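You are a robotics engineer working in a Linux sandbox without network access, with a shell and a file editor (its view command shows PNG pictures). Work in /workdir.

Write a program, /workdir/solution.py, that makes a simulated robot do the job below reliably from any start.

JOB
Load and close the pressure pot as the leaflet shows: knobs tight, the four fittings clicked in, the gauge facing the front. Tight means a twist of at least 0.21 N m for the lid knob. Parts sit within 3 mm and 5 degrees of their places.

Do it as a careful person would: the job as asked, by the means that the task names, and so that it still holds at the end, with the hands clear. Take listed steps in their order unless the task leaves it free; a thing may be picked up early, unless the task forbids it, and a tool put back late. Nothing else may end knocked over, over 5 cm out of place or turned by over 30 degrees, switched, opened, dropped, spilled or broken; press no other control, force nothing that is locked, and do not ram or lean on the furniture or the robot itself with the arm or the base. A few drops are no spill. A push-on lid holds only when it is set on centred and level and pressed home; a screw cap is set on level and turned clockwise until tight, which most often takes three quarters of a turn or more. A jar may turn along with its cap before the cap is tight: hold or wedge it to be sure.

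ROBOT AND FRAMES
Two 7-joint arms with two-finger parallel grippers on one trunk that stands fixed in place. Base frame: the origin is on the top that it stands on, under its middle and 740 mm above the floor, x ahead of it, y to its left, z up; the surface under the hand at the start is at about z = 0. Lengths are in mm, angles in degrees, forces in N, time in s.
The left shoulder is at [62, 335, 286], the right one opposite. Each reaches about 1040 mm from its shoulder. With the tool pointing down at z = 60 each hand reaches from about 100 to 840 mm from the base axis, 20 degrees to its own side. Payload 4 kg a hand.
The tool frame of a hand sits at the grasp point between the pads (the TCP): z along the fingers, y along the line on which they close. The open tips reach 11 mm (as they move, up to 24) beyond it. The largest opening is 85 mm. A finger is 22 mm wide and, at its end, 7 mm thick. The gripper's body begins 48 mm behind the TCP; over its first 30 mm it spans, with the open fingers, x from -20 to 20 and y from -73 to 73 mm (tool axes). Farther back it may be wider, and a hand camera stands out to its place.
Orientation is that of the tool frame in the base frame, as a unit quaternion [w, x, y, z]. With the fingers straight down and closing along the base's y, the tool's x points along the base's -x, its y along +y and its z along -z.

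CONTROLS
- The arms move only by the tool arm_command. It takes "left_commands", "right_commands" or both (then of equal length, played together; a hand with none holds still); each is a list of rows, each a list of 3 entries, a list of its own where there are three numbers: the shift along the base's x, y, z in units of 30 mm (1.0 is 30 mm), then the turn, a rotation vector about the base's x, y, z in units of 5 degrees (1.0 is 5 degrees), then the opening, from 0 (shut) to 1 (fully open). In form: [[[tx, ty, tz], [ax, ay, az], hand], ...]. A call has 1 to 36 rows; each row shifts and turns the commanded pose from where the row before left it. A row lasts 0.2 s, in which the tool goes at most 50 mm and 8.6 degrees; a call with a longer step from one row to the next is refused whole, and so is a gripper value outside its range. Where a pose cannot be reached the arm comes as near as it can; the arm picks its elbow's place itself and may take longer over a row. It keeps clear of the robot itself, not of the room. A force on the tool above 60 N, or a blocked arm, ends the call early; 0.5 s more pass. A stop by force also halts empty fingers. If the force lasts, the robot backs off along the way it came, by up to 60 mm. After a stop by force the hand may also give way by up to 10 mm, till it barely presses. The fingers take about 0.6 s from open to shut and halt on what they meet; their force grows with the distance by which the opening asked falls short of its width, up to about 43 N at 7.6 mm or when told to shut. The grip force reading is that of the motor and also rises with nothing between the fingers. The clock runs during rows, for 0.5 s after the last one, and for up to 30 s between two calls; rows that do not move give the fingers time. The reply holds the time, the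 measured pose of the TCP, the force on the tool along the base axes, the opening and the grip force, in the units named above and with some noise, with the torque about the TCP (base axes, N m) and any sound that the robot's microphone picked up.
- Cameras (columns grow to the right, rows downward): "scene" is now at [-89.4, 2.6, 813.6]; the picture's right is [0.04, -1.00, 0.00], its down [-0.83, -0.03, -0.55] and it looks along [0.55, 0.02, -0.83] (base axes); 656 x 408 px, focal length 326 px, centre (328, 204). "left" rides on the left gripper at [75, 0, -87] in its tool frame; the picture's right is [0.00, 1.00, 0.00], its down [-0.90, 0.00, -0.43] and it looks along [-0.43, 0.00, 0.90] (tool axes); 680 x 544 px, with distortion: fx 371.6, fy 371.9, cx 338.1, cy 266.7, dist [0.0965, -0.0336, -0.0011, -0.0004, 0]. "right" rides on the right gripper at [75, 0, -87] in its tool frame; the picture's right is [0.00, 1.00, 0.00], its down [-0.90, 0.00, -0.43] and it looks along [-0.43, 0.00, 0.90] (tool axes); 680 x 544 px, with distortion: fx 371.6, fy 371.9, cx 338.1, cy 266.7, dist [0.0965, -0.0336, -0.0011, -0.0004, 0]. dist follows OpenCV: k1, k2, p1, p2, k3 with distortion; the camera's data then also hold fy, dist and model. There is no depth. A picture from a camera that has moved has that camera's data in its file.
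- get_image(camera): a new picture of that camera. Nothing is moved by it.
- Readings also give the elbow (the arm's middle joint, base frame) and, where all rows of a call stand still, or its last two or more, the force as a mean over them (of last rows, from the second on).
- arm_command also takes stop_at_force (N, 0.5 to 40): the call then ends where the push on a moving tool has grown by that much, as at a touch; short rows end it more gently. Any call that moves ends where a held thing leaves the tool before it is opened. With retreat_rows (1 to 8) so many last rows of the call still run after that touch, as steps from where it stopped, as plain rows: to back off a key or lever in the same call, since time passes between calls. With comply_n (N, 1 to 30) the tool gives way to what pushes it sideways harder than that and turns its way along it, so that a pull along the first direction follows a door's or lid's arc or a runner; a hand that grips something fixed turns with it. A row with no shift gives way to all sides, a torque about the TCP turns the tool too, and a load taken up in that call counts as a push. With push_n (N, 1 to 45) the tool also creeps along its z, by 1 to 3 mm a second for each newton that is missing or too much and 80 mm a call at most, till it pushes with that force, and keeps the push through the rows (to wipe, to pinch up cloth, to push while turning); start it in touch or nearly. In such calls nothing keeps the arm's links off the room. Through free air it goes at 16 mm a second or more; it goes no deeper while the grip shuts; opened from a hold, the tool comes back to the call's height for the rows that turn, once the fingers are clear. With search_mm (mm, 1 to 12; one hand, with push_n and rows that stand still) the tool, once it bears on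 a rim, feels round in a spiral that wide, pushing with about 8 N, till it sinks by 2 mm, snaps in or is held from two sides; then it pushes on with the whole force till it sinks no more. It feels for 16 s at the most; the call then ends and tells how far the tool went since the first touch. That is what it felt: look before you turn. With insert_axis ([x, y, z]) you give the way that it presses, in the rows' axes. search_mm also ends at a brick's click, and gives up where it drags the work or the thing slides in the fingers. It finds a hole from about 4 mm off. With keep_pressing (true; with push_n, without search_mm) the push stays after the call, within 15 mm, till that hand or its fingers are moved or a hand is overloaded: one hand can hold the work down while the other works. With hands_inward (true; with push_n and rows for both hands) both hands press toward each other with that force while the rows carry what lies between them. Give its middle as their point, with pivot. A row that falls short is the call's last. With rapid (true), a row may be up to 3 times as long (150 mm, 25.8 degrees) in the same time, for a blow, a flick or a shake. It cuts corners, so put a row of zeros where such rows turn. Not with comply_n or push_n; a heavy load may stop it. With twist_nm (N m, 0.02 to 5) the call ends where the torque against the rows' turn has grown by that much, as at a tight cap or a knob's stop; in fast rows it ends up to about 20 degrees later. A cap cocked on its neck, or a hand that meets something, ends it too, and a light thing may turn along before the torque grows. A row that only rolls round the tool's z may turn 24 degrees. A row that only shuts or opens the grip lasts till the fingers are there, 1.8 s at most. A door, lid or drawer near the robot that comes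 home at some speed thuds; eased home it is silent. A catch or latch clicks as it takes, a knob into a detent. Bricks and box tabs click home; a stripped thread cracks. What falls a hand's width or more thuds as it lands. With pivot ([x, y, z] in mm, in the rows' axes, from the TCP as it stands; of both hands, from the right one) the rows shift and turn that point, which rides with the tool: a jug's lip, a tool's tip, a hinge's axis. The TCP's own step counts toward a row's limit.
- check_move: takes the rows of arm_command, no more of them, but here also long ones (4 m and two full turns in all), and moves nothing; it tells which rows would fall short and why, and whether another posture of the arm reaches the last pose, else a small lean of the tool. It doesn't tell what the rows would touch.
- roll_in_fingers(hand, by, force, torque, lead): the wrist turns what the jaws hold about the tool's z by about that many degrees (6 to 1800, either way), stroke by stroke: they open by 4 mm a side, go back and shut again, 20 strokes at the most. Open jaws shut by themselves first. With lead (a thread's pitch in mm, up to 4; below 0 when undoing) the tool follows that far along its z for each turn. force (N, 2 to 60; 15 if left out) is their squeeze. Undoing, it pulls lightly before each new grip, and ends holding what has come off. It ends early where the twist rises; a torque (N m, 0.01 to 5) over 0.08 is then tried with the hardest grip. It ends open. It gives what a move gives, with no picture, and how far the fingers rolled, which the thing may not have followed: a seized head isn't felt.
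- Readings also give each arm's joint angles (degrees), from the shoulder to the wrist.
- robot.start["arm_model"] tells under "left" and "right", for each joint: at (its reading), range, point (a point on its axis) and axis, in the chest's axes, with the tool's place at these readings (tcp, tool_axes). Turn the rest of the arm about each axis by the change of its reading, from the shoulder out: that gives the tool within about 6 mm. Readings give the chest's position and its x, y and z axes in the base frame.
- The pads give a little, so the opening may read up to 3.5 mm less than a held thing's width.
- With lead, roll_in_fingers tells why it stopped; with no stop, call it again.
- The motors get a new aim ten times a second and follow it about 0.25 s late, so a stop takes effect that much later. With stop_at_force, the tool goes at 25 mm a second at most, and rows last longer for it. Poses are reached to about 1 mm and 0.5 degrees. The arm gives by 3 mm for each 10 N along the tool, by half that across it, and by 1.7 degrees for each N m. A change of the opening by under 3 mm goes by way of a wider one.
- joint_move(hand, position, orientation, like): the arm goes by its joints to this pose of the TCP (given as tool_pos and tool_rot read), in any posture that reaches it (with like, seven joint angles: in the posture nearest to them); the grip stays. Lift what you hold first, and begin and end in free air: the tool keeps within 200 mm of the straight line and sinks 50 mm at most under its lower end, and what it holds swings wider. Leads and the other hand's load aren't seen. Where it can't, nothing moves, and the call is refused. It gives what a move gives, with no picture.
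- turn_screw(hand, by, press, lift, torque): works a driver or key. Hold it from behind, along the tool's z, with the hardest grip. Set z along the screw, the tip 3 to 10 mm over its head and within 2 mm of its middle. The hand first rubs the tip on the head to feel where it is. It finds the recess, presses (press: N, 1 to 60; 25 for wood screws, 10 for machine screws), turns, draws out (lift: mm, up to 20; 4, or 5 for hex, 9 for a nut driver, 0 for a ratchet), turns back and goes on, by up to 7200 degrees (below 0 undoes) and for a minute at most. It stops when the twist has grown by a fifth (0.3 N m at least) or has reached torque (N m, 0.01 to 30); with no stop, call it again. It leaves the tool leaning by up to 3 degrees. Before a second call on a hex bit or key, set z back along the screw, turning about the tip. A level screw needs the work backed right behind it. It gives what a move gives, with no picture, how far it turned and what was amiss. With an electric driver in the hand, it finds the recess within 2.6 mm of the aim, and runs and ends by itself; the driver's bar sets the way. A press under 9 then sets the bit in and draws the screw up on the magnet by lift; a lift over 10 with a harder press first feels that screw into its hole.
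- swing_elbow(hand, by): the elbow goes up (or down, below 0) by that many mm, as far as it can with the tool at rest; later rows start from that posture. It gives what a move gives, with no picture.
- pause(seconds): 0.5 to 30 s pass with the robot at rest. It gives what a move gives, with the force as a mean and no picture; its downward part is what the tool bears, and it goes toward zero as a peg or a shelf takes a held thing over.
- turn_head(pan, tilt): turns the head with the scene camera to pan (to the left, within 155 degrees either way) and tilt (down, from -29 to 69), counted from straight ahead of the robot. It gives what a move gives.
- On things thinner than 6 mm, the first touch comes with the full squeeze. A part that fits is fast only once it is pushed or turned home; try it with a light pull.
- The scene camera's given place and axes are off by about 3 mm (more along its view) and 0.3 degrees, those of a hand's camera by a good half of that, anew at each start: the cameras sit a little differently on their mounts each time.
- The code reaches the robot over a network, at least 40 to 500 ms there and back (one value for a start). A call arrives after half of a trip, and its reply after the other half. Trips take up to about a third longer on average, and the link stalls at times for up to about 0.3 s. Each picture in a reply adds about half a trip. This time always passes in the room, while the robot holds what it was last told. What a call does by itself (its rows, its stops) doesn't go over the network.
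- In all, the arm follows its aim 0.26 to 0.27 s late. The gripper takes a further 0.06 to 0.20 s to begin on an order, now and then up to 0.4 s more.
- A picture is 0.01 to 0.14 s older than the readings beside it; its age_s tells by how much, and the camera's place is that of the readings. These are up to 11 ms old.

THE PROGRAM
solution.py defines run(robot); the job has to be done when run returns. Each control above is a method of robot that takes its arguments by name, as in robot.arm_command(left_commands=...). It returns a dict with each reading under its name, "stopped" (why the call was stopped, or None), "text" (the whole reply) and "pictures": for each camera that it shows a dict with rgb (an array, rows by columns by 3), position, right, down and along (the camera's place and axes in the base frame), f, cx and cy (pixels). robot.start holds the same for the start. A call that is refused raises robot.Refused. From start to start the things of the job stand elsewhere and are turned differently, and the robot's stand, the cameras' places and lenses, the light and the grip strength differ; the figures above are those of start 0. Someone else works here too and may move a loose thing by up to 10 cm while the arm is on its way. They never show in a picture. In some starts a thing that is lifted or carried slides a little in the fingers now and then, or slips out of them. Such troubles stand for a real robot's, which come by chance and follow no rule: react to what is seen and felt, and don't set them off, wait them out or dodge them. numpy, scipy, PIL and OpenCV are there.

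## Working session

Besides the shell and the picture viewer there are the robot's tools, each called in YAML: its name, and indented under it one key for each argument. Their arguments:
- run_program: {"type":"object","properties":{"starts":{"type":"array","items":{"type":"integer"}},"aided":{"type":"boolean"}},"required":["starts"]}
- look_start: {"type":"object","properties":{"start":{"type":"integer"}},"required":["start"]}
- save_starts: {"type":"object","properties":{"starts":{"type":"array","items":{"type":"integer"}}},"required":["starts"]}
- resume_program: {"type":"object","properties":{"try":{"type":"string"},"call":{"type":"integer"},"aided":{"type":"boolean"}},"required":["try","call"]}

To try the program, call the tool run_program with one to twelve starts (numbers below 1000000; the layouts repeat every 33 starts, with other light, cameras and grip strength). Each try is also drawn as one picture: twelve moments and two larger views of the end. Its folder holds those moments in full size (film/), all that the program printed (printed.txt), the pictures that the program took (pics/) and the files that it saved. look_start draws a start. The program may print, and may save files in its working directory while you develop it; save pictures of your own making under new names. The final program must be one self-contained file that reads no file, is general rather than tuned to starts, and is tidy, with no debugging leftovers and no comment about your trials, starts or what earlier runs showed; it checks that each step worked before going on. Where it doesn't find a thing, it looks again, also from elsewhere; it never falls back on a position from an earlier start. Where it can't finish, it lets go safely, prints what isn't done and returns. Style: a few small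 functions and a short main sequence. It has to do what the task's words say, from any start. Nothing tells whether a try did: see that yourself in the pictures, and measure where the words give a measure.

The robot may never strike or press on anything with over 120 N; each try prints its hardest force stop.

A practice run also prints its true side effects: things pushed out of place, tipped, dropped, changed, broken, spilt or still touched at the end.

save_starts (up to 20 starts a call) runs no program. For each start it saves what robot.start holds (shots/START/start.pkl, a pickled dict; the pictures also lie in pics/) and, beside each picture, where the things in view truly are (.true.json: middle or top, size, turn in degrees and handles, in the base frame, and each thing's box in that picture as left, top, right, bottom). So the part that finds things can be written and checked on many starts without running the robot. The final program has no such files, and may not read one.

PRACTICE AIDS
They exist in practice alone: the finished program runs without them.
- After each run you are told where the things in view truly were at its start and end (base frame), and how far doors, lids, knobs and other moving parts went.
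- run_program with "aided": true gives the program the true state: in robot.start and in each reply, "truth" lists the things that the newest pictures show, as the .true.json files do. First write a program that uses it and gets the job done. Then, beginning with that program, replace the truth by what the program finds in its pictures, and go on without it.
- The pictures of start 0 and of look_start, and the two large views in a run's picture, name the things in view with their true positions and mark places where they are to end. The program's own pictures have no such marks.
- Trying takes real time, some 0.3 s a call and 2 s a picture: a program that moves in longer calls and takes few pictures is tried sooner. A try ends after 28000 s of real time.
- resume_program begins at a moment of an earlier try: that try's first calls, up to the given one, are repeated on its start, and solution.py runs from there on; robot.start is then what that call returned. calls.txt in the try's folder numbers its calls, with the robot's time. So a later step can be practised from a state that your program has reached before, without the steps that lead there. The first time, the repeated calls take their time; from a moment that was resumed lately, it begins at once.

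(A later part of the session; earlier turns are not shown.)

run_program:
  starts: [0,1,2,3,4,5,6,7,8,11,14,30]
  aided: true

```text
start 0: the program ran to its end; ended at 1774 s after 648 calls; force stops 0; side effects: none; picture: runs/018_start0/film.png
truly, at the start (base frame, mm): sealant bottle middle [627.0, 276.0, 57.0], turned 41.0 degrees; neck strainer middle [353.0, 336.0, 50.0], turned 161.0 degrees; lid seal middle [281.0, 193.0, 16.0], turned -90.0 degrees; pot lid middle [294.0, -287.0, 31.0], turned 178.0 degrees; lid knob middle [255.0, 85.0, 12.0], turned 12.0 degrees; lid knob middle [333.0, -107.0, 12.0], turned 6.0 degrees; lid knob middle [297.0, -28.0, 12.0], turned -56.0 degrees; dip tube middle [456.0, 200.0, 90.0], turned -58.0 degrees; pressure gauge middle [515.0, -150.0, 34.0], turned 129.0 degrees; safety valve middle [536.0, 44.0, 24.0], turned 148.0 degrees; air regulator middle [565.0, -288.0, 26.0], turned -20.0 degrees; fittings rack middle [485.0, -270.0, 13.0], turned -90.0 degrees; lid rest middle [331.0, -274.0, 6.0], turned -120.0 degrees; leaflet middle [697.0, -237.0, 133.0], turned -90.0 degrees; strainer rack middle [396.0, 315.0, 43.0], turned -78.0 degrees; tube stand middle [456.0, 200.0, 70.0], turned -58.0 degrees
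truly, at the end (base frame, mm): lid seal middle [420.0, -30.0, 131.0], turned 114.0 degrees; pot lid middle [407.0, -31.0, 154.0], turned -90.0 degrees; lid knob middle [447.0, 43.0, 154.0], turned -60.0 degrees; lid knob middle [342.0, -30.0, 154.0], turned -74.0 degrees; lid knob middle [447.0, -103.0, 154.0], turned 63.0 degrees; dip tube middle [420.0, -31.0, 123.0], turned -112.0 degrees; pressure gauge middle [461.0, -31.0, 179.0], turned -90.0 degrees; safety valve middle [397.0, -64.0, 169.0], turned 48.0 degrees; air regulator middle [397.0, 2.0, 171.0], turned 10.0 degrees; strainer rack middle [396.0, 315.0, 43.0], turned -78.0 degrees

start 1: the program ran to its end; ended at 2937 s after 947 calls; force stops 0; side effects: none; picture: runs/018_start1/film.png
truly, at the start (base frame, mm): sealant bottle middle [569.0, 335.0, 57.0], turned 175.0 degrees; neck strainer middle [477.0, 203.0, 48.0], turned -151.0 degrees; lid seal middle [339.0, 248.0, 16.0], turned -77.0 degrees; pot lid middle [296.0, -197.0, 30.0], turned 61.0 degrees; lid knob middle [333.0, 123.0, 12.0], turned -104.0 degrees; lid knob middle [267.0, 130.0, 12.0], turned -115.0 degrees; lid knob middle [237.0, 40.0, 12.0], turned 73.0 degrees; dip tube middle [429.0, 407.0, 90.0], turned -70.0 degrees; pressure gauge middle [432.0, -43.0, 34.0], turned 157.0 degrees; safety valve middle [335.0, 45.0, 24.0], turned -158.0 degrees; air regulator middle [542.0, -246.0, 26.0], turned -177.0 degrees; tube stand middle [429.0, 407.0, 70.0], turned -70.0 degrees; strainer rack middle [340.0, 405.0, 43.0], turned -90.0 degrees; seal rest middle [339.0, 248.0, 6.0], turned -77.0 degrees; lid rest middle [309.0, -152.0, 6.0], turned -111.0 degrees; fittings rack middle [485.0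, -170.0, 13.0], turned -90.0 degrees
truly, at the end (base frame, mm): pot lid middle [407.0, 69.0, 154.0], turned -90.0 degrees; lid knob middle [447.0, -3.0, 154.0], turned 5.0 degrees; lid knob middle [342.0, 70.0, 154.0], turned -141.0 degrees; lid knob middle [447.0, 143.0, 154.0], turned 66.0 degrees; dip tube middle [420.0, 69.0, 123.0], turned -160.0 degrees; pressure gauge middle [461.0, 69.0, 179.0], turned -90.0 degrees; safety valve middle [397.0, 36.0, 169.0], turned -151.0 degrees; air regulator middle [397.0, 102.0, 171.0], turned 150.0 degrees; strainer rack middle [340.0, 405.0, 43.0], turned -90.0 degrees; tube stand middle [429.0, 407.0, 70.0], turned -70.0 degrees
the gauge slipped out of the fingers; trying again
the gauge does not go into its place; trying again
the gauge does not go into its place; trying again

start 2: the program ran to its end; ended at 1615 s after 657 calls; force stops 0; side effects: none; picture: runs/018_start2/film.png
truly, at the start (base frame, mm): sealant bottle middle [513.0, 173.0, 57.0], turned -24.0 degrees; neck strainer middle [598.0, 419.0, 48.0], turned 15.0 degrees; lid seal middle [257.0, 270.0, 16.0], turned -117.0 degrees; pot lid middle [196.0, -135.0, 27.0], turned 84.0 degrees; lid knob middle [265.0, 138.0, 12.0], turned -100.0 degrees; lid knob middle [235.0, 77.0, 12.0], turned -74.0 degrees; lid knob middle [222.0, -5.0, 12.0], turned -102.0 degrees; dip tube middle [485.0, 290.0, 90.0], turned -96.0 degrees; pressure gauge middle [408.0, -93.0, 34.0], turned -130.0 degrees; safety valve middle [351.0, -267.0, 24.0], turned -165.0 degrees; air regulator middle [561.0, -81.0, 26.0], turned -117.0 degrees; lid rest middle [288.0, -146.0, 6.0], turned -86.0 degrees; tube stand middle [485.0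, 290.0, 70.0], turned -96.0 degrees; strainer rack middle [340.0, 405.0, 43.0], turned -90.0 degrees; fittings rack middle [457.0, -185.0, 13.0], turned -73.0 degrees; seal rest middle [257.0, 270.0, 6.0], turned -117.0 degrees
truly, at the end (base frame, mm): pot lid middle [408.0, 70.0, 154.0], turned -90.0 degrees; lid knob middle [447.0, 143.0, 154.0], turned -110.0 degrees; lid knob middle [342.0, 70.0, 154.0], turned 171.0 degrees; lid knob middle [447.0, -3.0, 154.0], turned -118.0 degrees; dip tube middle [420.0, 70.0, 123.0], turned -177.0 degrees; pressure gauge middle [461.0, 70.0, 179.0], turned -90.0 degrees; safety valve middle [397.0, 37.0, 169.0], turned 167.0 degrees; air regulator middle [398.0, 103.0, 171.0], turned -13.0 degrees; strainer rack middle [340.0, 405.0, 43.0], turned -90.0 degrees

start 3: the program ran to its end; ended at 1598 s after 686 calls; force stops 0; side effects: none; picture: runs/018_start3/film.png
truly, at the start (base frame, mm): sealant bottle middle [476.0, 87.0, 57.0], turned -30.0 degrees; neck strainer middle [338.0, 45.0, 48.0], turned -90.0 degrees; lid seal middle [294.0, 192.0, 16.0], turned -96.0 degrees; pot lid middle [235.0, -339.0, 28.0], turned 114.0 degrees; lid knob middle [278.0, 75.0, 12.0], turned -58.0 degrees; lid knob middle [287.0, -37.0, 12.0], turned 73.0 degrees; lid knob middle [269.0, -140.0, 12.0], turned -171.0 degrees; dip tube middle [584.0, 186.0, 90.0], turned -120.0 degrees; pressure gauge middle [309.0, -264.0, 15.0], turned -53.0 degrees; safety valve middle [514.0, -59.0, 24.0], turned 34.0 degrees; air regulator middle [507.0, -131.0, 26.0], turned 174.0 degrees; fittings rack middle [490.0, -299.0, 13.0], turned -94.0 degrees; leaflet middle [681.0, -260.0, 133.0], turned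 -89.0 degrees; strainer rack middle [340.0, 305.0, 43.0], turned -90.0 degrees; seal rest middle [294.0, 192.0, 6.0], turned -96.0 degrees; lid rest middle [266.0, -269.0, 6.0], turned -89.0 degrees
truly, at the end (base frame, mm): lid seal middle [421.0, -29.0, 131.0], turned 23.0 degrees; pot lid middle [407.0, -29.0, 154.0], turned -90.0 degrees; lid knob middle [447.0, 43.0, 154.0], turned -57.0 degrees; lid knob middle [447.0, -103.0, 154.0], turned -117.0 degrees; lid knob middle [342.0, -30.0, 154.0], turned 107.0 degrees; dip tube middle [419.0, -29.0, 123.0], turned -47.0 degrees; pressure gauge middle [460.0, -29.0, 179.0], turned -89.0 degrees; safety valve middle [396.0, -62.0, 169.0], turned -43.0 degrees; air regulator middle [396.0, 4.0, 171.0], turned -175.0 degrees; strainer rack middle [340.0, 305.0, 43.0], turned -90.0 degrees

start 4: the program ran to its end; ended at 1573 s after 642 calls; force stops 0; side effects: none; picture: runs/018_start4/film.png
truly, at the start (base frame, mm): sealant bottle middle [491.0, 406.0, 57.0], turned 165.0 degrees; neck strainer middle [150.0, 374.0, 48.0], turned 39.0 degrees; lid seal middle [308.0, 330.0, 16.0], turned -105.0 degrees; pot lid middle [243.0, -191.0, 27.0], turned -137.0 degrees; lid knob middle [270.0, 147.0, 12.0], turned -78.0 degrees; lid knob middle [344.0, -9.0, 12.0], turned -128.0 degrees; lid knob middle [275.0, 36.0, 12.0], turned -154.0 degrees; dip tube middle [465.0, 313.0, 90.0], turned -111.0 degrees; pressure gauge middle [432.0, -5.0, 34.0], turned -42.0 degrees; safety valve middle [226.0, 11.0, 24.0], turned 84.0 degrees; air regulator middle [508.0, -196.0, 26.0], turned -131.0 degrees; fittings rack middle [435.0, -120.0, 13.0], turned -90.0 degrees; lid rest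 middle [242.0, -98.0, 6.0], turned -82.0 degrees; leaflet middle [649.0, -100.0, 133.0], turned -90.0 degrees; strainer rack middle [290.0, 455.0, 43.0], turned -90.0 degrees; tube stand middle [465.0, 313.0, 70.0], turned -111.0 degrees
truly, at the end (base frame, mm): pot lid middle [357.0, 120.0, 154.0], turned -90.0 degrees; lid knob middle [292.0, 120.0, 154.0], turned -129.0 degrees; lid knob middle [397.0, 47.0, 154.0], turned -120.0 degrees; lid knob middle [397.0, 193.0, 154.0], turned 11.0 degrees; dip tube middle [370.0, 120.0, 123.0], turned -147.0 degrees; pressure gauge middle [411.0, 120.0, 179.0], turned -90.0 degrees; safety valve middle [347.0, 87.0, 169.0], turned 151.0 degrees; air regulator middle [346.0, 153.0, 171.0], turned -16.0 degrees; strainer rack middle [290.0, 455.0, 43.0], turned -90.0 degrees

start 5: the program ran to its end; ended at 3560 s after 1196 calls; force stops 0; side effects: none; picture: runs/018_start5/film.png
truly, at the start (base frame, mm): sealant bottle middle [556.0, 253.0, 57.0], turned -48.0 degrees; neck strainer middle [493.0, 572.0, 48.0], turned 155.0 degrees; lid seal middle [228.0, 361.0, 16.0], turned -79.0 degrees; pot lid middle [234.0, -174.0, 25.0], turned -15.0 degrees; lid knob middle [203.0, 171.0, 12.0], turned -87.0 degrees; lid knob middle [330.0, 116.0, 12.0], turned -90.0 degrees; lid knob middle [265.0, 179.0, 12.0], turned 110.0 degrees; dip tube middle [583.0, 428.0, 90.0], turned -113.0 degrees; pressure gauge middle [375.0, 29.0, 34.0], turned 85.0 degrees; safety valve middle [204.0, 36.0, 24.0], turned 132.0 degrees; air regulator middle [395.0, 96.0, 34.0], turned -74.0 degrees; fittings rack middle [426.0, -1.0, 13.0], turned -75.0 degrees; strainer rack middle [340.0, 505.0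, 43.0], turned -90.0 degrees; lid rest middle [283.0, -73.0, 6.0], turned -105.0 degrees; tube stand middle [583.0, 428.0, 70.0], turned -113.0 degrees; leaflet middle [675.0, -95.0, 133.0], turned -88.0 degrees
truly, at the end (base frame, mm): lid seal middle [419.0, 170.0, 131.0], turned -168.0 degrees; pot lid middle [407.0, 169.0, 154.0], turned -90.0 degrees; lid knob middle [447.0, 97.0, 154.0], turned 54.0 degrees; lid knob middle [342.0, 170.0, 154.0], turned -131.0 degrees; lid knob middle [447.0, 243.0, 154.0], turned 66.0 degrees; dip tube middle [420.0, 169.0, 123.0], turned -144.0 degrees; pressure gauge middle [375.0, 29.0, 34.0], turned 85.0 degrees; safety valve middle [204.0, 36.0, 24.0], turned 132.0 degrees; air regulator middle [395.0, 96.0, 34.0], turned -74.0 degrees; strainer rack middle [340.0, 505.0, 43.0], turned -90.0 degrees; seal rest middle [228.0, 360.0, 6.0], turned -78.0 degrees
the fingers did not close on the knob; trying again
the regulator is not to be seen; trying again
the regulator is not to be seen; trying again
the regulator is not to be seen; trying again
the regulator is not to be seen; trying again
the regulator is not to be seen; trying again
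the regulator is not to be seen; trying again
the regulator is not to be seen; trying again
the regulator is not to be seen; trying again
the regulator is not to be seen; trying again
the regulator is not to be seen; trying again
the regulator is not to be seen; trying again
the regulator is not to be seen; trying again
Stopped: the regulator could not be put in. Not done: regulator, valve, gauge

start 6: the program ran to its end; ended at 1714 s after 678 calls; force stops 0; side effects: none; picture: runs/018_start6/film.png
truly, at the start (base frame, mm): sealant bottle middle [155.0, 165.0, 57.0], turned 166.0 degrees; neck strainer middle [309.0, 225.0, 48.0], turned -117.0 degrees; lid seal middle [418.0, 169.0, 16.0], turned -82.0 degrees; pot lid middle [248.0, -354.0, 25.0], turned -108.0 degrees; lid knob middle [290.0, 45.0, 12.0], turned -102.0 degrees; lid knob middle [241.0, -16.0, 12.0], turned -170.0 degrees; lid knob middle [323.0, -100.0, 12.0], turned -57.0 degrees; dip tube middle [475.0, 304.0, 90.0], turned -110.0 degrees; pressure gauge middle [432.0, -203.0, 34.0], turned -121.0 degrees; safety valve middle [550.0, 31.0, 24.0], turned -61.0 degrees; air regulator middle [438.0, -140.0, 26.0], turned -66.0 degrees; seal rest middle [418.0, 169.0, 6.0], turned -82.0 degrees; strainer rack middle [340.0, 305.0, 43.0], turned -90.0 degrees; tube stand middle [475.0, 304.0, 70.0], turned -110.0 degrees; lid rest middle [277.0, -244.0, 6.0], turned -105.0 degrees; fittings rack middle [485.0, -270.0, 13.0], turned -90.0 degrees
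truly, at the end (base frame, mm): pot lid middle [407.0, -31.0, 154.0], turned -90.0 degrees; lid knob middle [447.0, -103.0, 154.0], turned 4.0 degrees; lid knob middle [342.0, -30.0, 154.0], turned -70.0 degrees; lid knob middle [447.0, 43.0, 154.0], turned 120.0 degrees; dip tube middle [419.0, -31.0, 123.0], turned -72.0 degrees; pressure gauge middle [460.0, -31.0, 179.0], turned -90.0 degrees; safety valve middle [396.0, -64.0, 169.0], turned -31.0 degrees; air regulator middle [396.0, 2.0, 171.0], turned 164.0 degrees; strainer rack middle [340.0, 305.0, 43.0], turned -90.0 degrees

start 7: the program ran to its end; ended at 132 s after 40 calls; force stops 0; side effects: none; picture: runs/018_start7/film.png
truly, at the start (base frame, mm): sealant bottle middle [143.0, -95.0, 57.0], turned -11.0 degrees; neck strainer middle [407.0, 152.0, 48.0], turned -73.0 degrees; lid seal middle [285.0, -91.0, 16.0], turned -12.0 degrees; pot lid middle [727.0, -148.0, 31.0], turned -136.0 degrees; lid knob middle [504.0, -16.0, 12.0], turned -169.0 degrees; lid knob middle [479.0, -103.0, 12.0], turned 2.0 degrees; lid knob middle [567.0, -59.0, 12.0], turned -42.0 degrees; dip tube middle [244.0, 102.0, 90.0], turned 31.0 degrees; pressure gauge middle [581.0, 55.0, 34.0], turned -105.0 degrees; safety valve middle [485.0, 155.0, 24.0], turned -142.0 degrees; air regulator middle [668.0, 218.0, 26.0], turned -105.0 degrees; seal rest middle [285.0, -91.0, 6.0], turned -12.0 degrees; tube stand middle [244.0, 102.0, 70.0], turned 31.0 degrees; lid rest middle [673.0, -112.0, 6.0], turned 4.0 degrees; strainer rack middle [145.0, -10.0, 43.0], turned 0.0 degrees
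truly, at the end (base frame, mm): sealant bottle middle [143.0, -95.0, 57.0], turned -11.0 degrees; neck strainer middle [407.0, 152.0, 48.0], turned -73.0 degrees; lid seal middle [285.0, -91.0, 16.0], turned -12.0 degrees; pot lid middle [727.0, -148.0, 31.0], turned -136.0 degrees; lid knob middle [504.0, -16.0, 12.0], turned -169.0 degrees; lid knob middle [479.0, -103.0, 12.0], turned 2.0 degrees; lid knob middle [567.0, -59.0, 12.0], turned -42.0 degrees; dip tube middle [244.0, 102.0, 90.0], turned 31.0 degrees; safety valve middle [485.0, 155.0, 24.0], turned -142.0 degrees; air regulator middle [668.0, 218.0, 26.0], turned -105.0 degrees
Stopped: the pot is not to be seen. Not done: finding the parts, bottle, strainer, seal, lid, knob, knob, knob, tightening the knobs, tube, regulator, valve, gauge

start 8: the program ran to its end; ended at 1624 s after 653 calls; force stops 0; side effects: none; picture: runs/018_start8/film.png
truly, at the start (base frame, mm): sealant bottle middle [443.0, 313.0, 57.0], turned -116.0 degrees; neck strainer middle [547.0, 389.0, 48.0], turned 167.0 degrees; lid seal middle [301.0, 319.0, 16.0], turned -82.0 degrees; pot lid middle [283.0, -134.0, 31.0], turned -171.0 degrees; lid knob middle [192.0, 97.0, 12.0], turned 168.0 degrees; lid knob middle [239.0, 186.0, 12.0], turned -117.0 degrees; lid knob middle [270.0, 16.0, 12.0], turned -117.0 degrees; dip tube middle [459.0, 425.0, 90.0], turned -86.0 degrees; pressure gauge middle [269.0, 59.0, 17.0], turned -144.0 degrees; safety valve middle [557.0, -115.0, 24.0], turned 104.0 degrees; air regulator middle [421.0, -125.0, 12.0], turned -48.0 degrees; fittings rack middle [466.0, -59.0, 13.0], turned -76.0 degrees; lid rest middle [322.0, -136.0, 6.0], turned -101.0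 degrees; leaflet middle [687.0, -114.0, 133.0], turned -89.0 degrees; seal rest middle [301.0, 319.0, 6.0], turned -82.0 degrees; strainer rack middle [340.0, 455.0, 43.0], turned -90.0 degrees
truly, at the end (base frame, mm): pot lid middle [408.0, 120.0, 154.0], turned -90.0 degrees; lid knob middle [342.0, 120.0, 154.0], turned 117.0 degrees; lid knob middle [447.0, 193.0, 154.0], turned -60.0 degrees; lid knob middle [447.0, 47.0, 154.0], turned -118.0 degrees; dip tube middle [421.0, 120.0, 123.0], turned -80.0 degrees; pressure gauge middle [462.0, 121.0, 179.0], turned -89.0 degrees; safety valve middle [398.0, 87.0, 169.0], turned 154.0 degrees; air regulator middle [397.0, 153.0, 171.0], turned 67.0 degrees; strainer rack middle [340.0, 455.0, 43.0], turned -90.0 degrees; tube stand middle [459.0, 425.0, 70.0], turned -86.0 degrees

start 11: the program ran to its end; ended at 1880 s after 724 calls; force stops 0; side effects: none; picture: runs/018_start11/film.png
truly, at the start (base frame, mm): sealant bottle middle [463.0, 162.0, 57.0], turned 69.0 degrees; neck strainer middle [117.0, -59.0, 48.0], turned -108.0 degrees; lid seal middle [355.0, -13.0, 16.0], turned 7.0 degrees; pot lid middle [796.0, -214.0, 26.0], turned 96.0 degrees; lid knob middle [424.0, -169.0, 12.0], turned 5.0 degrees; lid knob middle [486.0, -119.0, 12.0], turned -12.0 degrees; lid knob middle [610.0, -106.0, 12.0], turned 14.0 degrees; dip tube middle [317.0, 155.0, 90.0], turned -25.0 degrees; pressure gauge middle [672.0, 65.0, 34.0], turned -151.0 degrees; safety valve middle [647.0, -179.0, 24.0], turned 149.0 degrees; air regulator middle [919.0, 123.0, 26.0], turned -75.0 degrees; tube stand middle [317.0, 155.0, 70.0], turned -25.0 degrees; seal rest middle [355.0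, -13.0, 6.0], turned 7.0 degrees; strainer rack middle [195.0, -60.0, 43.0], turned 0.0 degrees; leaflet middle [750.0, 299.0, 133.0], turned 0.0 degrees; fittings rack middle [723.0, 116.0, 13.0], turned 11.0 degrees
truly, at the end (base frame, mm): lid seal middle [530.0, 19.0, 131.0], turned 90.0 degrees; pot lid middle [529.0, 8.0, 154.0], turned 0.0 degrees; lid knob middle [603.0, 47.0, 154.0], turned -89.0 degrees; lid knob middle [457.0, 47.0, 154.0], turned -144.0 degrees; lid knob middle [530.0, -58.0, 154.0], turned -43.0 degrees; dip tube middle [529.0, 21.0, 123.0], turned -155.0 degrees; pressure gauge middle [529.0, 62.0, 179.0], turned 0.0 degrees; safety valve middle [562.0, -2.0, 169.0], turned -131.0 degrees; air regulator middle [496.0, -2.0, 171.0], turned -34.0 degrees
the lid slipped out of the fingers; trying again

start 14: the program ran to its end; ended at 1704 s after 712 calls; force stops 0; side effects: none; picture: runs/018_start14/film.png
truly, at the start (base frame, mm): sealant bottle middle [622.0, 257.0, 57.0], turned 16.0 degrees; neck strainer middle [163.0, 327.0, 48.0], turned 6.0 degrees; lid seal middle [307.0, 235.0, 16.0], turned -88.0 degrees; pot lid middle [220.0, -217.0, 26.0], turned -87.0 degrees; lid knob middle [332.0, -3.0, 12.0], turned -99.0 degrees; lid knob middle [247.0, 103.0, 12.0], turned -76.0 degrees; lid knob middle [269.0, -23.0, 12.0], turned -77.0 degrees; dip tube middle [450.0, 341.0, 90.0], turned -103.0 degrees; pressure gauge middle [443.0, -68.0, 34.0], turned 112.0 degrees; safety valve middle [302.0, -60.0, 10.0], turned 35.0 degrees; air regulator middle [453.0, -287.0, 26.0], turned -50.0 degrees; fittings rack middle [466.0, -168.0, 13.0], turned -93.0 degrees; tube stand middle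 [450.0, 341.0, 70.0], turned -103.0 degrees; leaflet middle [652.0, -88.0, 133.0], turned -82.0 degrees; lid rest middle [314.0, -154.0, 6.0], turned -72.0 degrees; strainer rack middle [340.0, 405.0, 43.0], turned -90.0 degrees
truly, at the end (base frame, mm): pot lid middle [407.0, 69.0, 154.0], turned -90.0 degrees; lid knob middle [342.0, 70.0, 154.0], turned 162.0 degrees; lid knob middle [447.0, 143.0, 154.0], turned -125.0 degrees; lid knob middle [447.0, -3.0, 154.0], turned -120.0 degrees; dip tube middle [419.0, 69.0, 123.0], turned -134.0 degrees; pressure gauge middle [460.0, 69.0, 179.0], turned -90.0 degrees; safety valve middle [396.0, 36.0, 169.0], turned 15.0 degrees; air regulator middle [396.0, 102.0, 171.0], turned 173.0 degrees; strainer rack middle [340.0, 405.0, 43.0], turned -90.0 degrees

start 30: the program ran to its end; ended at 2259 s after 812 calls; force stops 0; side effects: none; picture: runs/018_start30/film.png
truly, at the start (base frame, mm): sealant bottle middle [447.0, 155.0, 57.0], turned -36.0 degrees; neck strainer middle [130.0, -106.0, 48.0], turned -175.0 degrees; lid seal middle [340.0, -110.0, 16.0], turned 1.0 degrees; pot lid middle [764.0, -245.0, 30.0], turned -66.0 degrees; lid knob middle [456.0, -98.0, 12.0], turned 54.0 degrees; lid knob middle [533.0, -89.0, 12.0], turned -13.0 degrees; lid knob middle [547.0, -189.0, 12.0], turned 19.0 degrees; dip tube middle [207.0, 63.0, 90.0], turned 1.0 degrees; pressure gauge middle [634.0, -114.0, 11.0], turned 57.0 degrees; safety valve middle [763.0, 146.0, 24.0], turned -141.0 degrees; air regulator middle [894.0, 46.0, 26.0], turned 25.0 degrees; seal rest middle [340.0, -110.0, 6.0], turned 1.0 degrees; strainer rack middle [195.0, -60.0, 43.0], turned 0.0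 degrees; tube stand middle [207.0, 63.0, 70.0], turned 1.0 degrees; leaflet middle [735.0, 280.0, 133.0], turned -1.0 degrees; lid rest middle [700.0, -198.0, 6.0], turned 20.0 degrees
truly, at the end (base frame, mm): lid seal middle [530.0, 19.0, 131.0], turned 86.0 degrees; pot lid middle [531.0, 7.0, 154.0], turned 0.0 degrees; lid knob middle [603.0, 47.0, 154.0], turned 29.0 degrees; lid knob middle [530.0, -58.0, 154.0], turned -36.0 degrees; lid knob middle [457.0, 47.0, 154.0], turned -31.0 degrees; dip tube middle [531.0, 19.0, 123.0], turned 33.0 degrees; pressure gauge middle [543.0, -99.0, 11.0], turned 55.0 degrees; safety valve middle [564.0, -4.0, 169.0], turned -174.0 degrees; air regulator middle [498.0, -4.0, 171.0], turned 74.0 degrees
the bottle slipped out of the fingers; trying again
the gauge has moved; trying again
there is no safe grip on the gauge; trying again
there is no safe grip on the gauge; trying again
there is no safe grip on the gauge; trying again
there is no safe grip on the gauge; trying again
there is no safe grip on the gauge; trying again
there is no safe grip on the gauge; trying again
there is no safe grip on the gauge; trying again
there is no safe grip on the gauge; trying again
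there is no safe grip on the gauge; trying again
there is no safe grip on the gauge; trying again
there is no safe grip on the gauge; trying again
Stopped: the gauge could not be put in. Not done: gauge
```

```bash
cd /workdir; ls; ls runs | tail -5; cat dev/p2.txt | tail -40; wc -l src/*.py
```

```text
dev
pics
runs
shots
solution.py
src
src_v17
start0
018_start4
018_start5
018_start6
018_start7
018_start8
3 stra l c8.5 l30/60 RELAY t86 d47 p248 3s | stra r c13.6 l38/60 side RELAY t86 d33 p295 4s | !!knob t90 d28 p134 8s | knob l c13.2 l60/41 RELAY t180 d78 p170 3s | knob r c6.3 l27/45 t58 d8 p165 0s | knob l c9.2 l45/45 t90 d42 p136 0s | !!knob t180 d10 p120 2s | knob l c9.4 l43/15 side t58 d5 p96 1s | tube r c12.9 l12/75 t87 d18 p198 1s | tube r c7.7 l42/45 t87 d67 p166 1s | !!regulator t88 d19 p293 3s | regu r c6.6 l43/45 t88 d36 p140 0s | valv r c7.8 l45/45 t90 d22 p149 1s | valv r c8.7 l45/45 t90 d122 p244 1s | !!gauge t83 d33 p170 13s | gaug r c9.8 l5/60 t65 d25 p147 0s
4 stra l c5.7 l41/45 t86 d19 p189 0s | !!strainer t86 d14 p306 13s | !!knob t58 d10 p101 13s | knob r c12.8 l30/60 t90 d13 p120 0s | !!knob t180 d36 p164 7s | knob l c5.8 l27/45 t58 d26 p163 1s | knob l c6.7 l60/30 t90 d37 p148 0s | knob r c12.5 l60/30 side t90 d34 p133 1s | !!tube t87 d19 p268 5s | !!tube t87 d3 p354 5s | !!regulator t88 d7 p113 36s | !!regulator t88 d6 p124 18s | valv l c13.3 l15/75 t90 d131 p319 1s | valv r c11.3 l30/60 t90 d31 p203 1s | gaug l c2.8 l50/15 t65 d18 p119 0s | !!gauge t83 d7 p112 5s
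5 stra l c9.4 l38/60 RELAY t86 d22 p220 2s | stra l c7.4 l30/60 RELAY t86 d42 p173 4s | !!knob t180 d36 p145 4s | knob l c9.3 l45/45 t90 d16 p114 1s | knob l c10.7 l45/45 t90 d20 p116 0s | knob r c5.2 l43/15 t58 d29 p217 1s | !!knob t180 d14 p109 3s | knob r c11.2 l26/60 t58 d23 p135 1s | !!tube t87 d4 p223 10s | !!tube t87 d9 p151 78s | regu r c6.6 l43/45 t88 d55 p205 8s | regu r c17.9 l2/2 RELAY t88 d8 p141 40s | valv l c7.0 l45/45 t90 d100 p196 7s | valv r c11.6 l30/60 t90 d12 p204 9s | gaug l c7.0 l20/45 t65 d43 p161 2s | gaug l c5.7 l53/30 t83 d38 p131 1s
7 stra l c8.5 l41/45 side t86 d45 p144 4s | stra l c11.8 l38/60 t86 d47 p218 7s | !!knob t90 d6 p109 104s | knob r c12.6 l60/41 RELAY t180 d109 p227 38s | knob r c9.6 l45/45 t90 d46 p139 3s | knob r c6.1 l60/30 t90 d50 p172 2s | knob l c6.6 l27/45 t58 d57 p168 4s | knob r c5.4 l27/45 t58 d38 p165 5s | tube r c11.9 l12/75 t87 d108 p261 5s | tube l c8.0 l27/60 t87 d22 p192 9s | regu r c6.0 l43/45 t88 d118 p250 10s | regu r c7.2 l43/45 t88 d25 p118 9s | valv r c18.0 l15/75 t90 d39 p144 10s | valv r c10.0 l30/60 t90 d46 p153 7s | gaug r c9.6 l23/60 t83 d118 p231 1s | gaug l c6.7 l35/30 RELAY t65 d7 p98 6s
8 stra r c7.8 l26/60 RELAY t86 d15 p236 16s | stra l c5.6 l57/30 t86 d11 p151 3s | knob l c17.4 l15/75 t90 d6 p168 3s | knob r c5.4 l43/15 t58 d9 p182 2s | knob r c5.3 l27/45 t58 d71 p252 1s | knob r c14.6 l15/17 RELAY t90 d82 p187 10s | !!knob t180 d86 p303 1s | !!knob t180 d68 p189 1s | tube r c11.8 l12/75 t87 d22 p238 1s | tube r c5.9 l42/45 t87 d75 p259 0s | regu l c6.3 l43/45 t88 d82 p264 1s | regu r c6.1 l43/45 t88 d84 p197 1s | valv l c12.3 l45/45 side t90 d7 p160 2s | valv l c14.0 l15/75 t90 d51 p248 2s | !!gauge t83 d19 p210 7s | gaug l c7.2 l50/15 t65 d28 p113 1s
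11 stra r c8.7 l56/30 side t86 d7 p120 1s | stra r c4.7 l41/45 t86 d4 p243 1s | knob r c7.7 l45/45 t90 d81 p177 0s | !!knob t180 d31 p186 2s | knob l c10.1 l45/45 t90 d63 p185 0s | !!knob t180 d63 p173 2s | knob r c17.3 l60/41 RELAY t180 d12 p114 3s | knob r c15.5 l15/75 t90 d40 p184 0s | !!tube t87 d26 p297 3s | tube l c6.4 l42/45 t87 d35 p203 0s | regu r c9.2 l28/60 t88 d43 p284 1s | regu l c18.3 l2/90 t88 d12 p171 2s | valv r c9.5 l45/45 t90 d5 p101 1s | valv r c9.1 l45/45 t90 d5 p107 0s | gaug l c12.9 l8/8 RELAY t83 d17 p157 1s | gaug r c6.5 l53/30 t83 d15 p121 0s
14 stra l c20.7 l4/4 RELAY t86 d43 p308 8s | !!strainer t86 d5 p137 13s | !!knob t180 d13 p110 2s | !!knob t180 d41 p157 2s | knob l c14.9 l15/17 RELAY t90 d104 p224 3s | knob l c13.5 l17/17 RELAY t58 d35 p176 7s | !!knob t90 d19 p135 9s | knob l c5.1 l43/15 t58 d34 p134 1s | tube r c9.4 l27/60 t87 d39 p243 1s | tube r c12.0 l31/60 t87 d36 p259 1s | !!regulator t88 d20 p127 17s | regu l c13.5 l13/75 t88 d51 p162 1s | valv r c6.7 l45/45 t90 d58 p214 0s | valv l c9.8 l30/60 t90 d108 p226 0s | gaug r c6.3 l38/45 RELAY t83 d54 p188 1s | gaug l c5.2 l53/30 t83 d16 p140 0s
18 stra r c2.7 l56/30 t86 d42 p269 0s | stra r c6.5 l43/45 t86 d22 p351 1s | !!knob t180 d10 p124 5s | !!knob t180 d17 p213 3s | !!knob t58 d13 p119 32s | knob r c6.2 l60/30 t90 d139 p263 1s | knob l c4.8 l43/15 t58 d31 p142 3s | knob l c8.6 l45/45 t90 d61 p150 1s | tube r c5.8 l42/45 t87 d62 p222 2s | tube r c5.5 l42/45 t87 d92 p303 1s | regu l c6.5 l43/45 t88 d83 p198 1s | regu r c5.8 l43/45 t88 d80 p227 1s | !!valve t90 d28 p119 23s | !!valve t90 d11 p119 7s | gaug r c6.2 l50/15 side RELAY t65 d16 p108 1s | gaug l c4.4 l50/15 t65 d9 p294 0s
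20 stra l c8.8 l30/60 RELAY t86 d33 p182 5s | stra r c9.2 l38/60 RELAY t86 d9 p208 3s | knob r c8.6 l45/45 t90 d43 p185 0s | !!knob t180 d24 p207 2s | knob r c5.3 l27/45 t58 d62 p180 1s | knob l c5.5 l27/45 t58 d46 p304 0s | knob l c5.6 l27/45 t58 d84 p191 0s | knob l c11.4 l30/60 t90 d49 p217 0s | tube l c6.7 l42/45 t87 d32 p179 1s | tube l c18.3 l3/90 t87 d14 p266 1s | regu r c18.0 l2/90 t88 d129 p239 1s | regu r c26.9 l2/90 t88 d33 p140 55s | valv l c7.5 l45/45 t90 d125 p213 5s | !!valve t90 d54 p366 58s | gaug l c13.2 l50/15 side t65 d13 p127 3s | gaug r c6.8 l20/45 t65 d9 p112 2s
21 stra r c8.0 l43/45 t86 d38 p139 8s | stra l c5.7 l41/45 t86 d17 p334 4s | !!knob t90 d8 p146 85s | knob r c15.2 l60/41 RELAY t180 d82 p175 21s | knob l c7.6 l27/45 t58 d11 p122 4s | !!knob t58 d12 p108 139s | knob r c12.9 l60/41 RELAY t180 d55 p150 17s | knob l c16.0 l30/60 side t90 d22 p128 2s | tube r c7.2 l27/60 t87 d28 p172 4s | tube l c6.5 l42/45 t87 d129 p257 3s | regu r c8.6 l28/60 t88 d76 p175 4s | regu l c7.0 l43/45 t88 d33 p188 3s | !!valve t90 d11 p103 13s | !!valve t90 d35 p129 18s | gaug l c4.5 l35/30 t65 d58 p169 0s | gaug r c3.3 l50/15 t65 d43 p169 0s
29 stra l c12.7 l11/75 RELAY t86 d4 p152 3s | stra r c9.4 l38/60 RELAY t86 d37 p377 1s | !!knob t90 d4 p93 9s | knob r c9.3 l43/15 t58 d10 p103 1s | !!knob t90 d15 p314 5s | !!knob t180 d39 p155 1s | knob r c5.3 l27/45 t58 d75 p186 0s | knob r c14.3 l26/60 side t58 d3 p97 1s | tube r c18.4 l3/90 t87 d26 p295 1s | tube l c17.8 l3/90 t87 d78 p323 1s | regu r c12.7 l13/75 t88 d73 p230 1s | regu r c6.2 l43/45 t88 d31 p131 1s | valv l c12.5 l30/60 t90 d66 p177 1s | valv r c18.1 l0/90 t90 d95 p216 1s | gaug r c17.9 l25/25 side RELAY t65 d21 p136 8s | gaug l c7.0 l20/45 t65 d41 p145 0s
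30 stra r c6.8 l30/60 RELAY t86 d81 p252 2s | !!strainer t86 d11 p114 12s | knob l c5.6 l27/45 t58 d72 p166 0s | knob l c12.9 l60/41 RELAY t180 d35 p140 7s | knob l c12.4 l60/41 RELAY t180 d34 p146 3s | !!knob t90 d53 p282 5s | knob r c7.5 l45/45 t90 d165 p269 0s | knob r c7.5 l60/30 t90 d40 p137 0s | tube r c6.2 l42/45 t87 d39 p221 0s | !!tube t87 d22 p317 4s | regu l c10.0 l28/60 t88 d13 p113 1s | regu r c6.0 l43/45 t88 d45 p156 1s | valv r c19.0 l15/75 t90 d21 p209 1s | !!valve t90 d17 p119 14s | !!gauge t65 d15 p126 9s | gaug r c5.3 l20/45 t65 d110 p227 0s
   60 src/a_geometry.py
  191 src/b_shapes.py
  303 src/c_vision.py
  162 src/d_arm.py
  200 src/e_plan.py
  345 src/f_job.py
 1261 total
```

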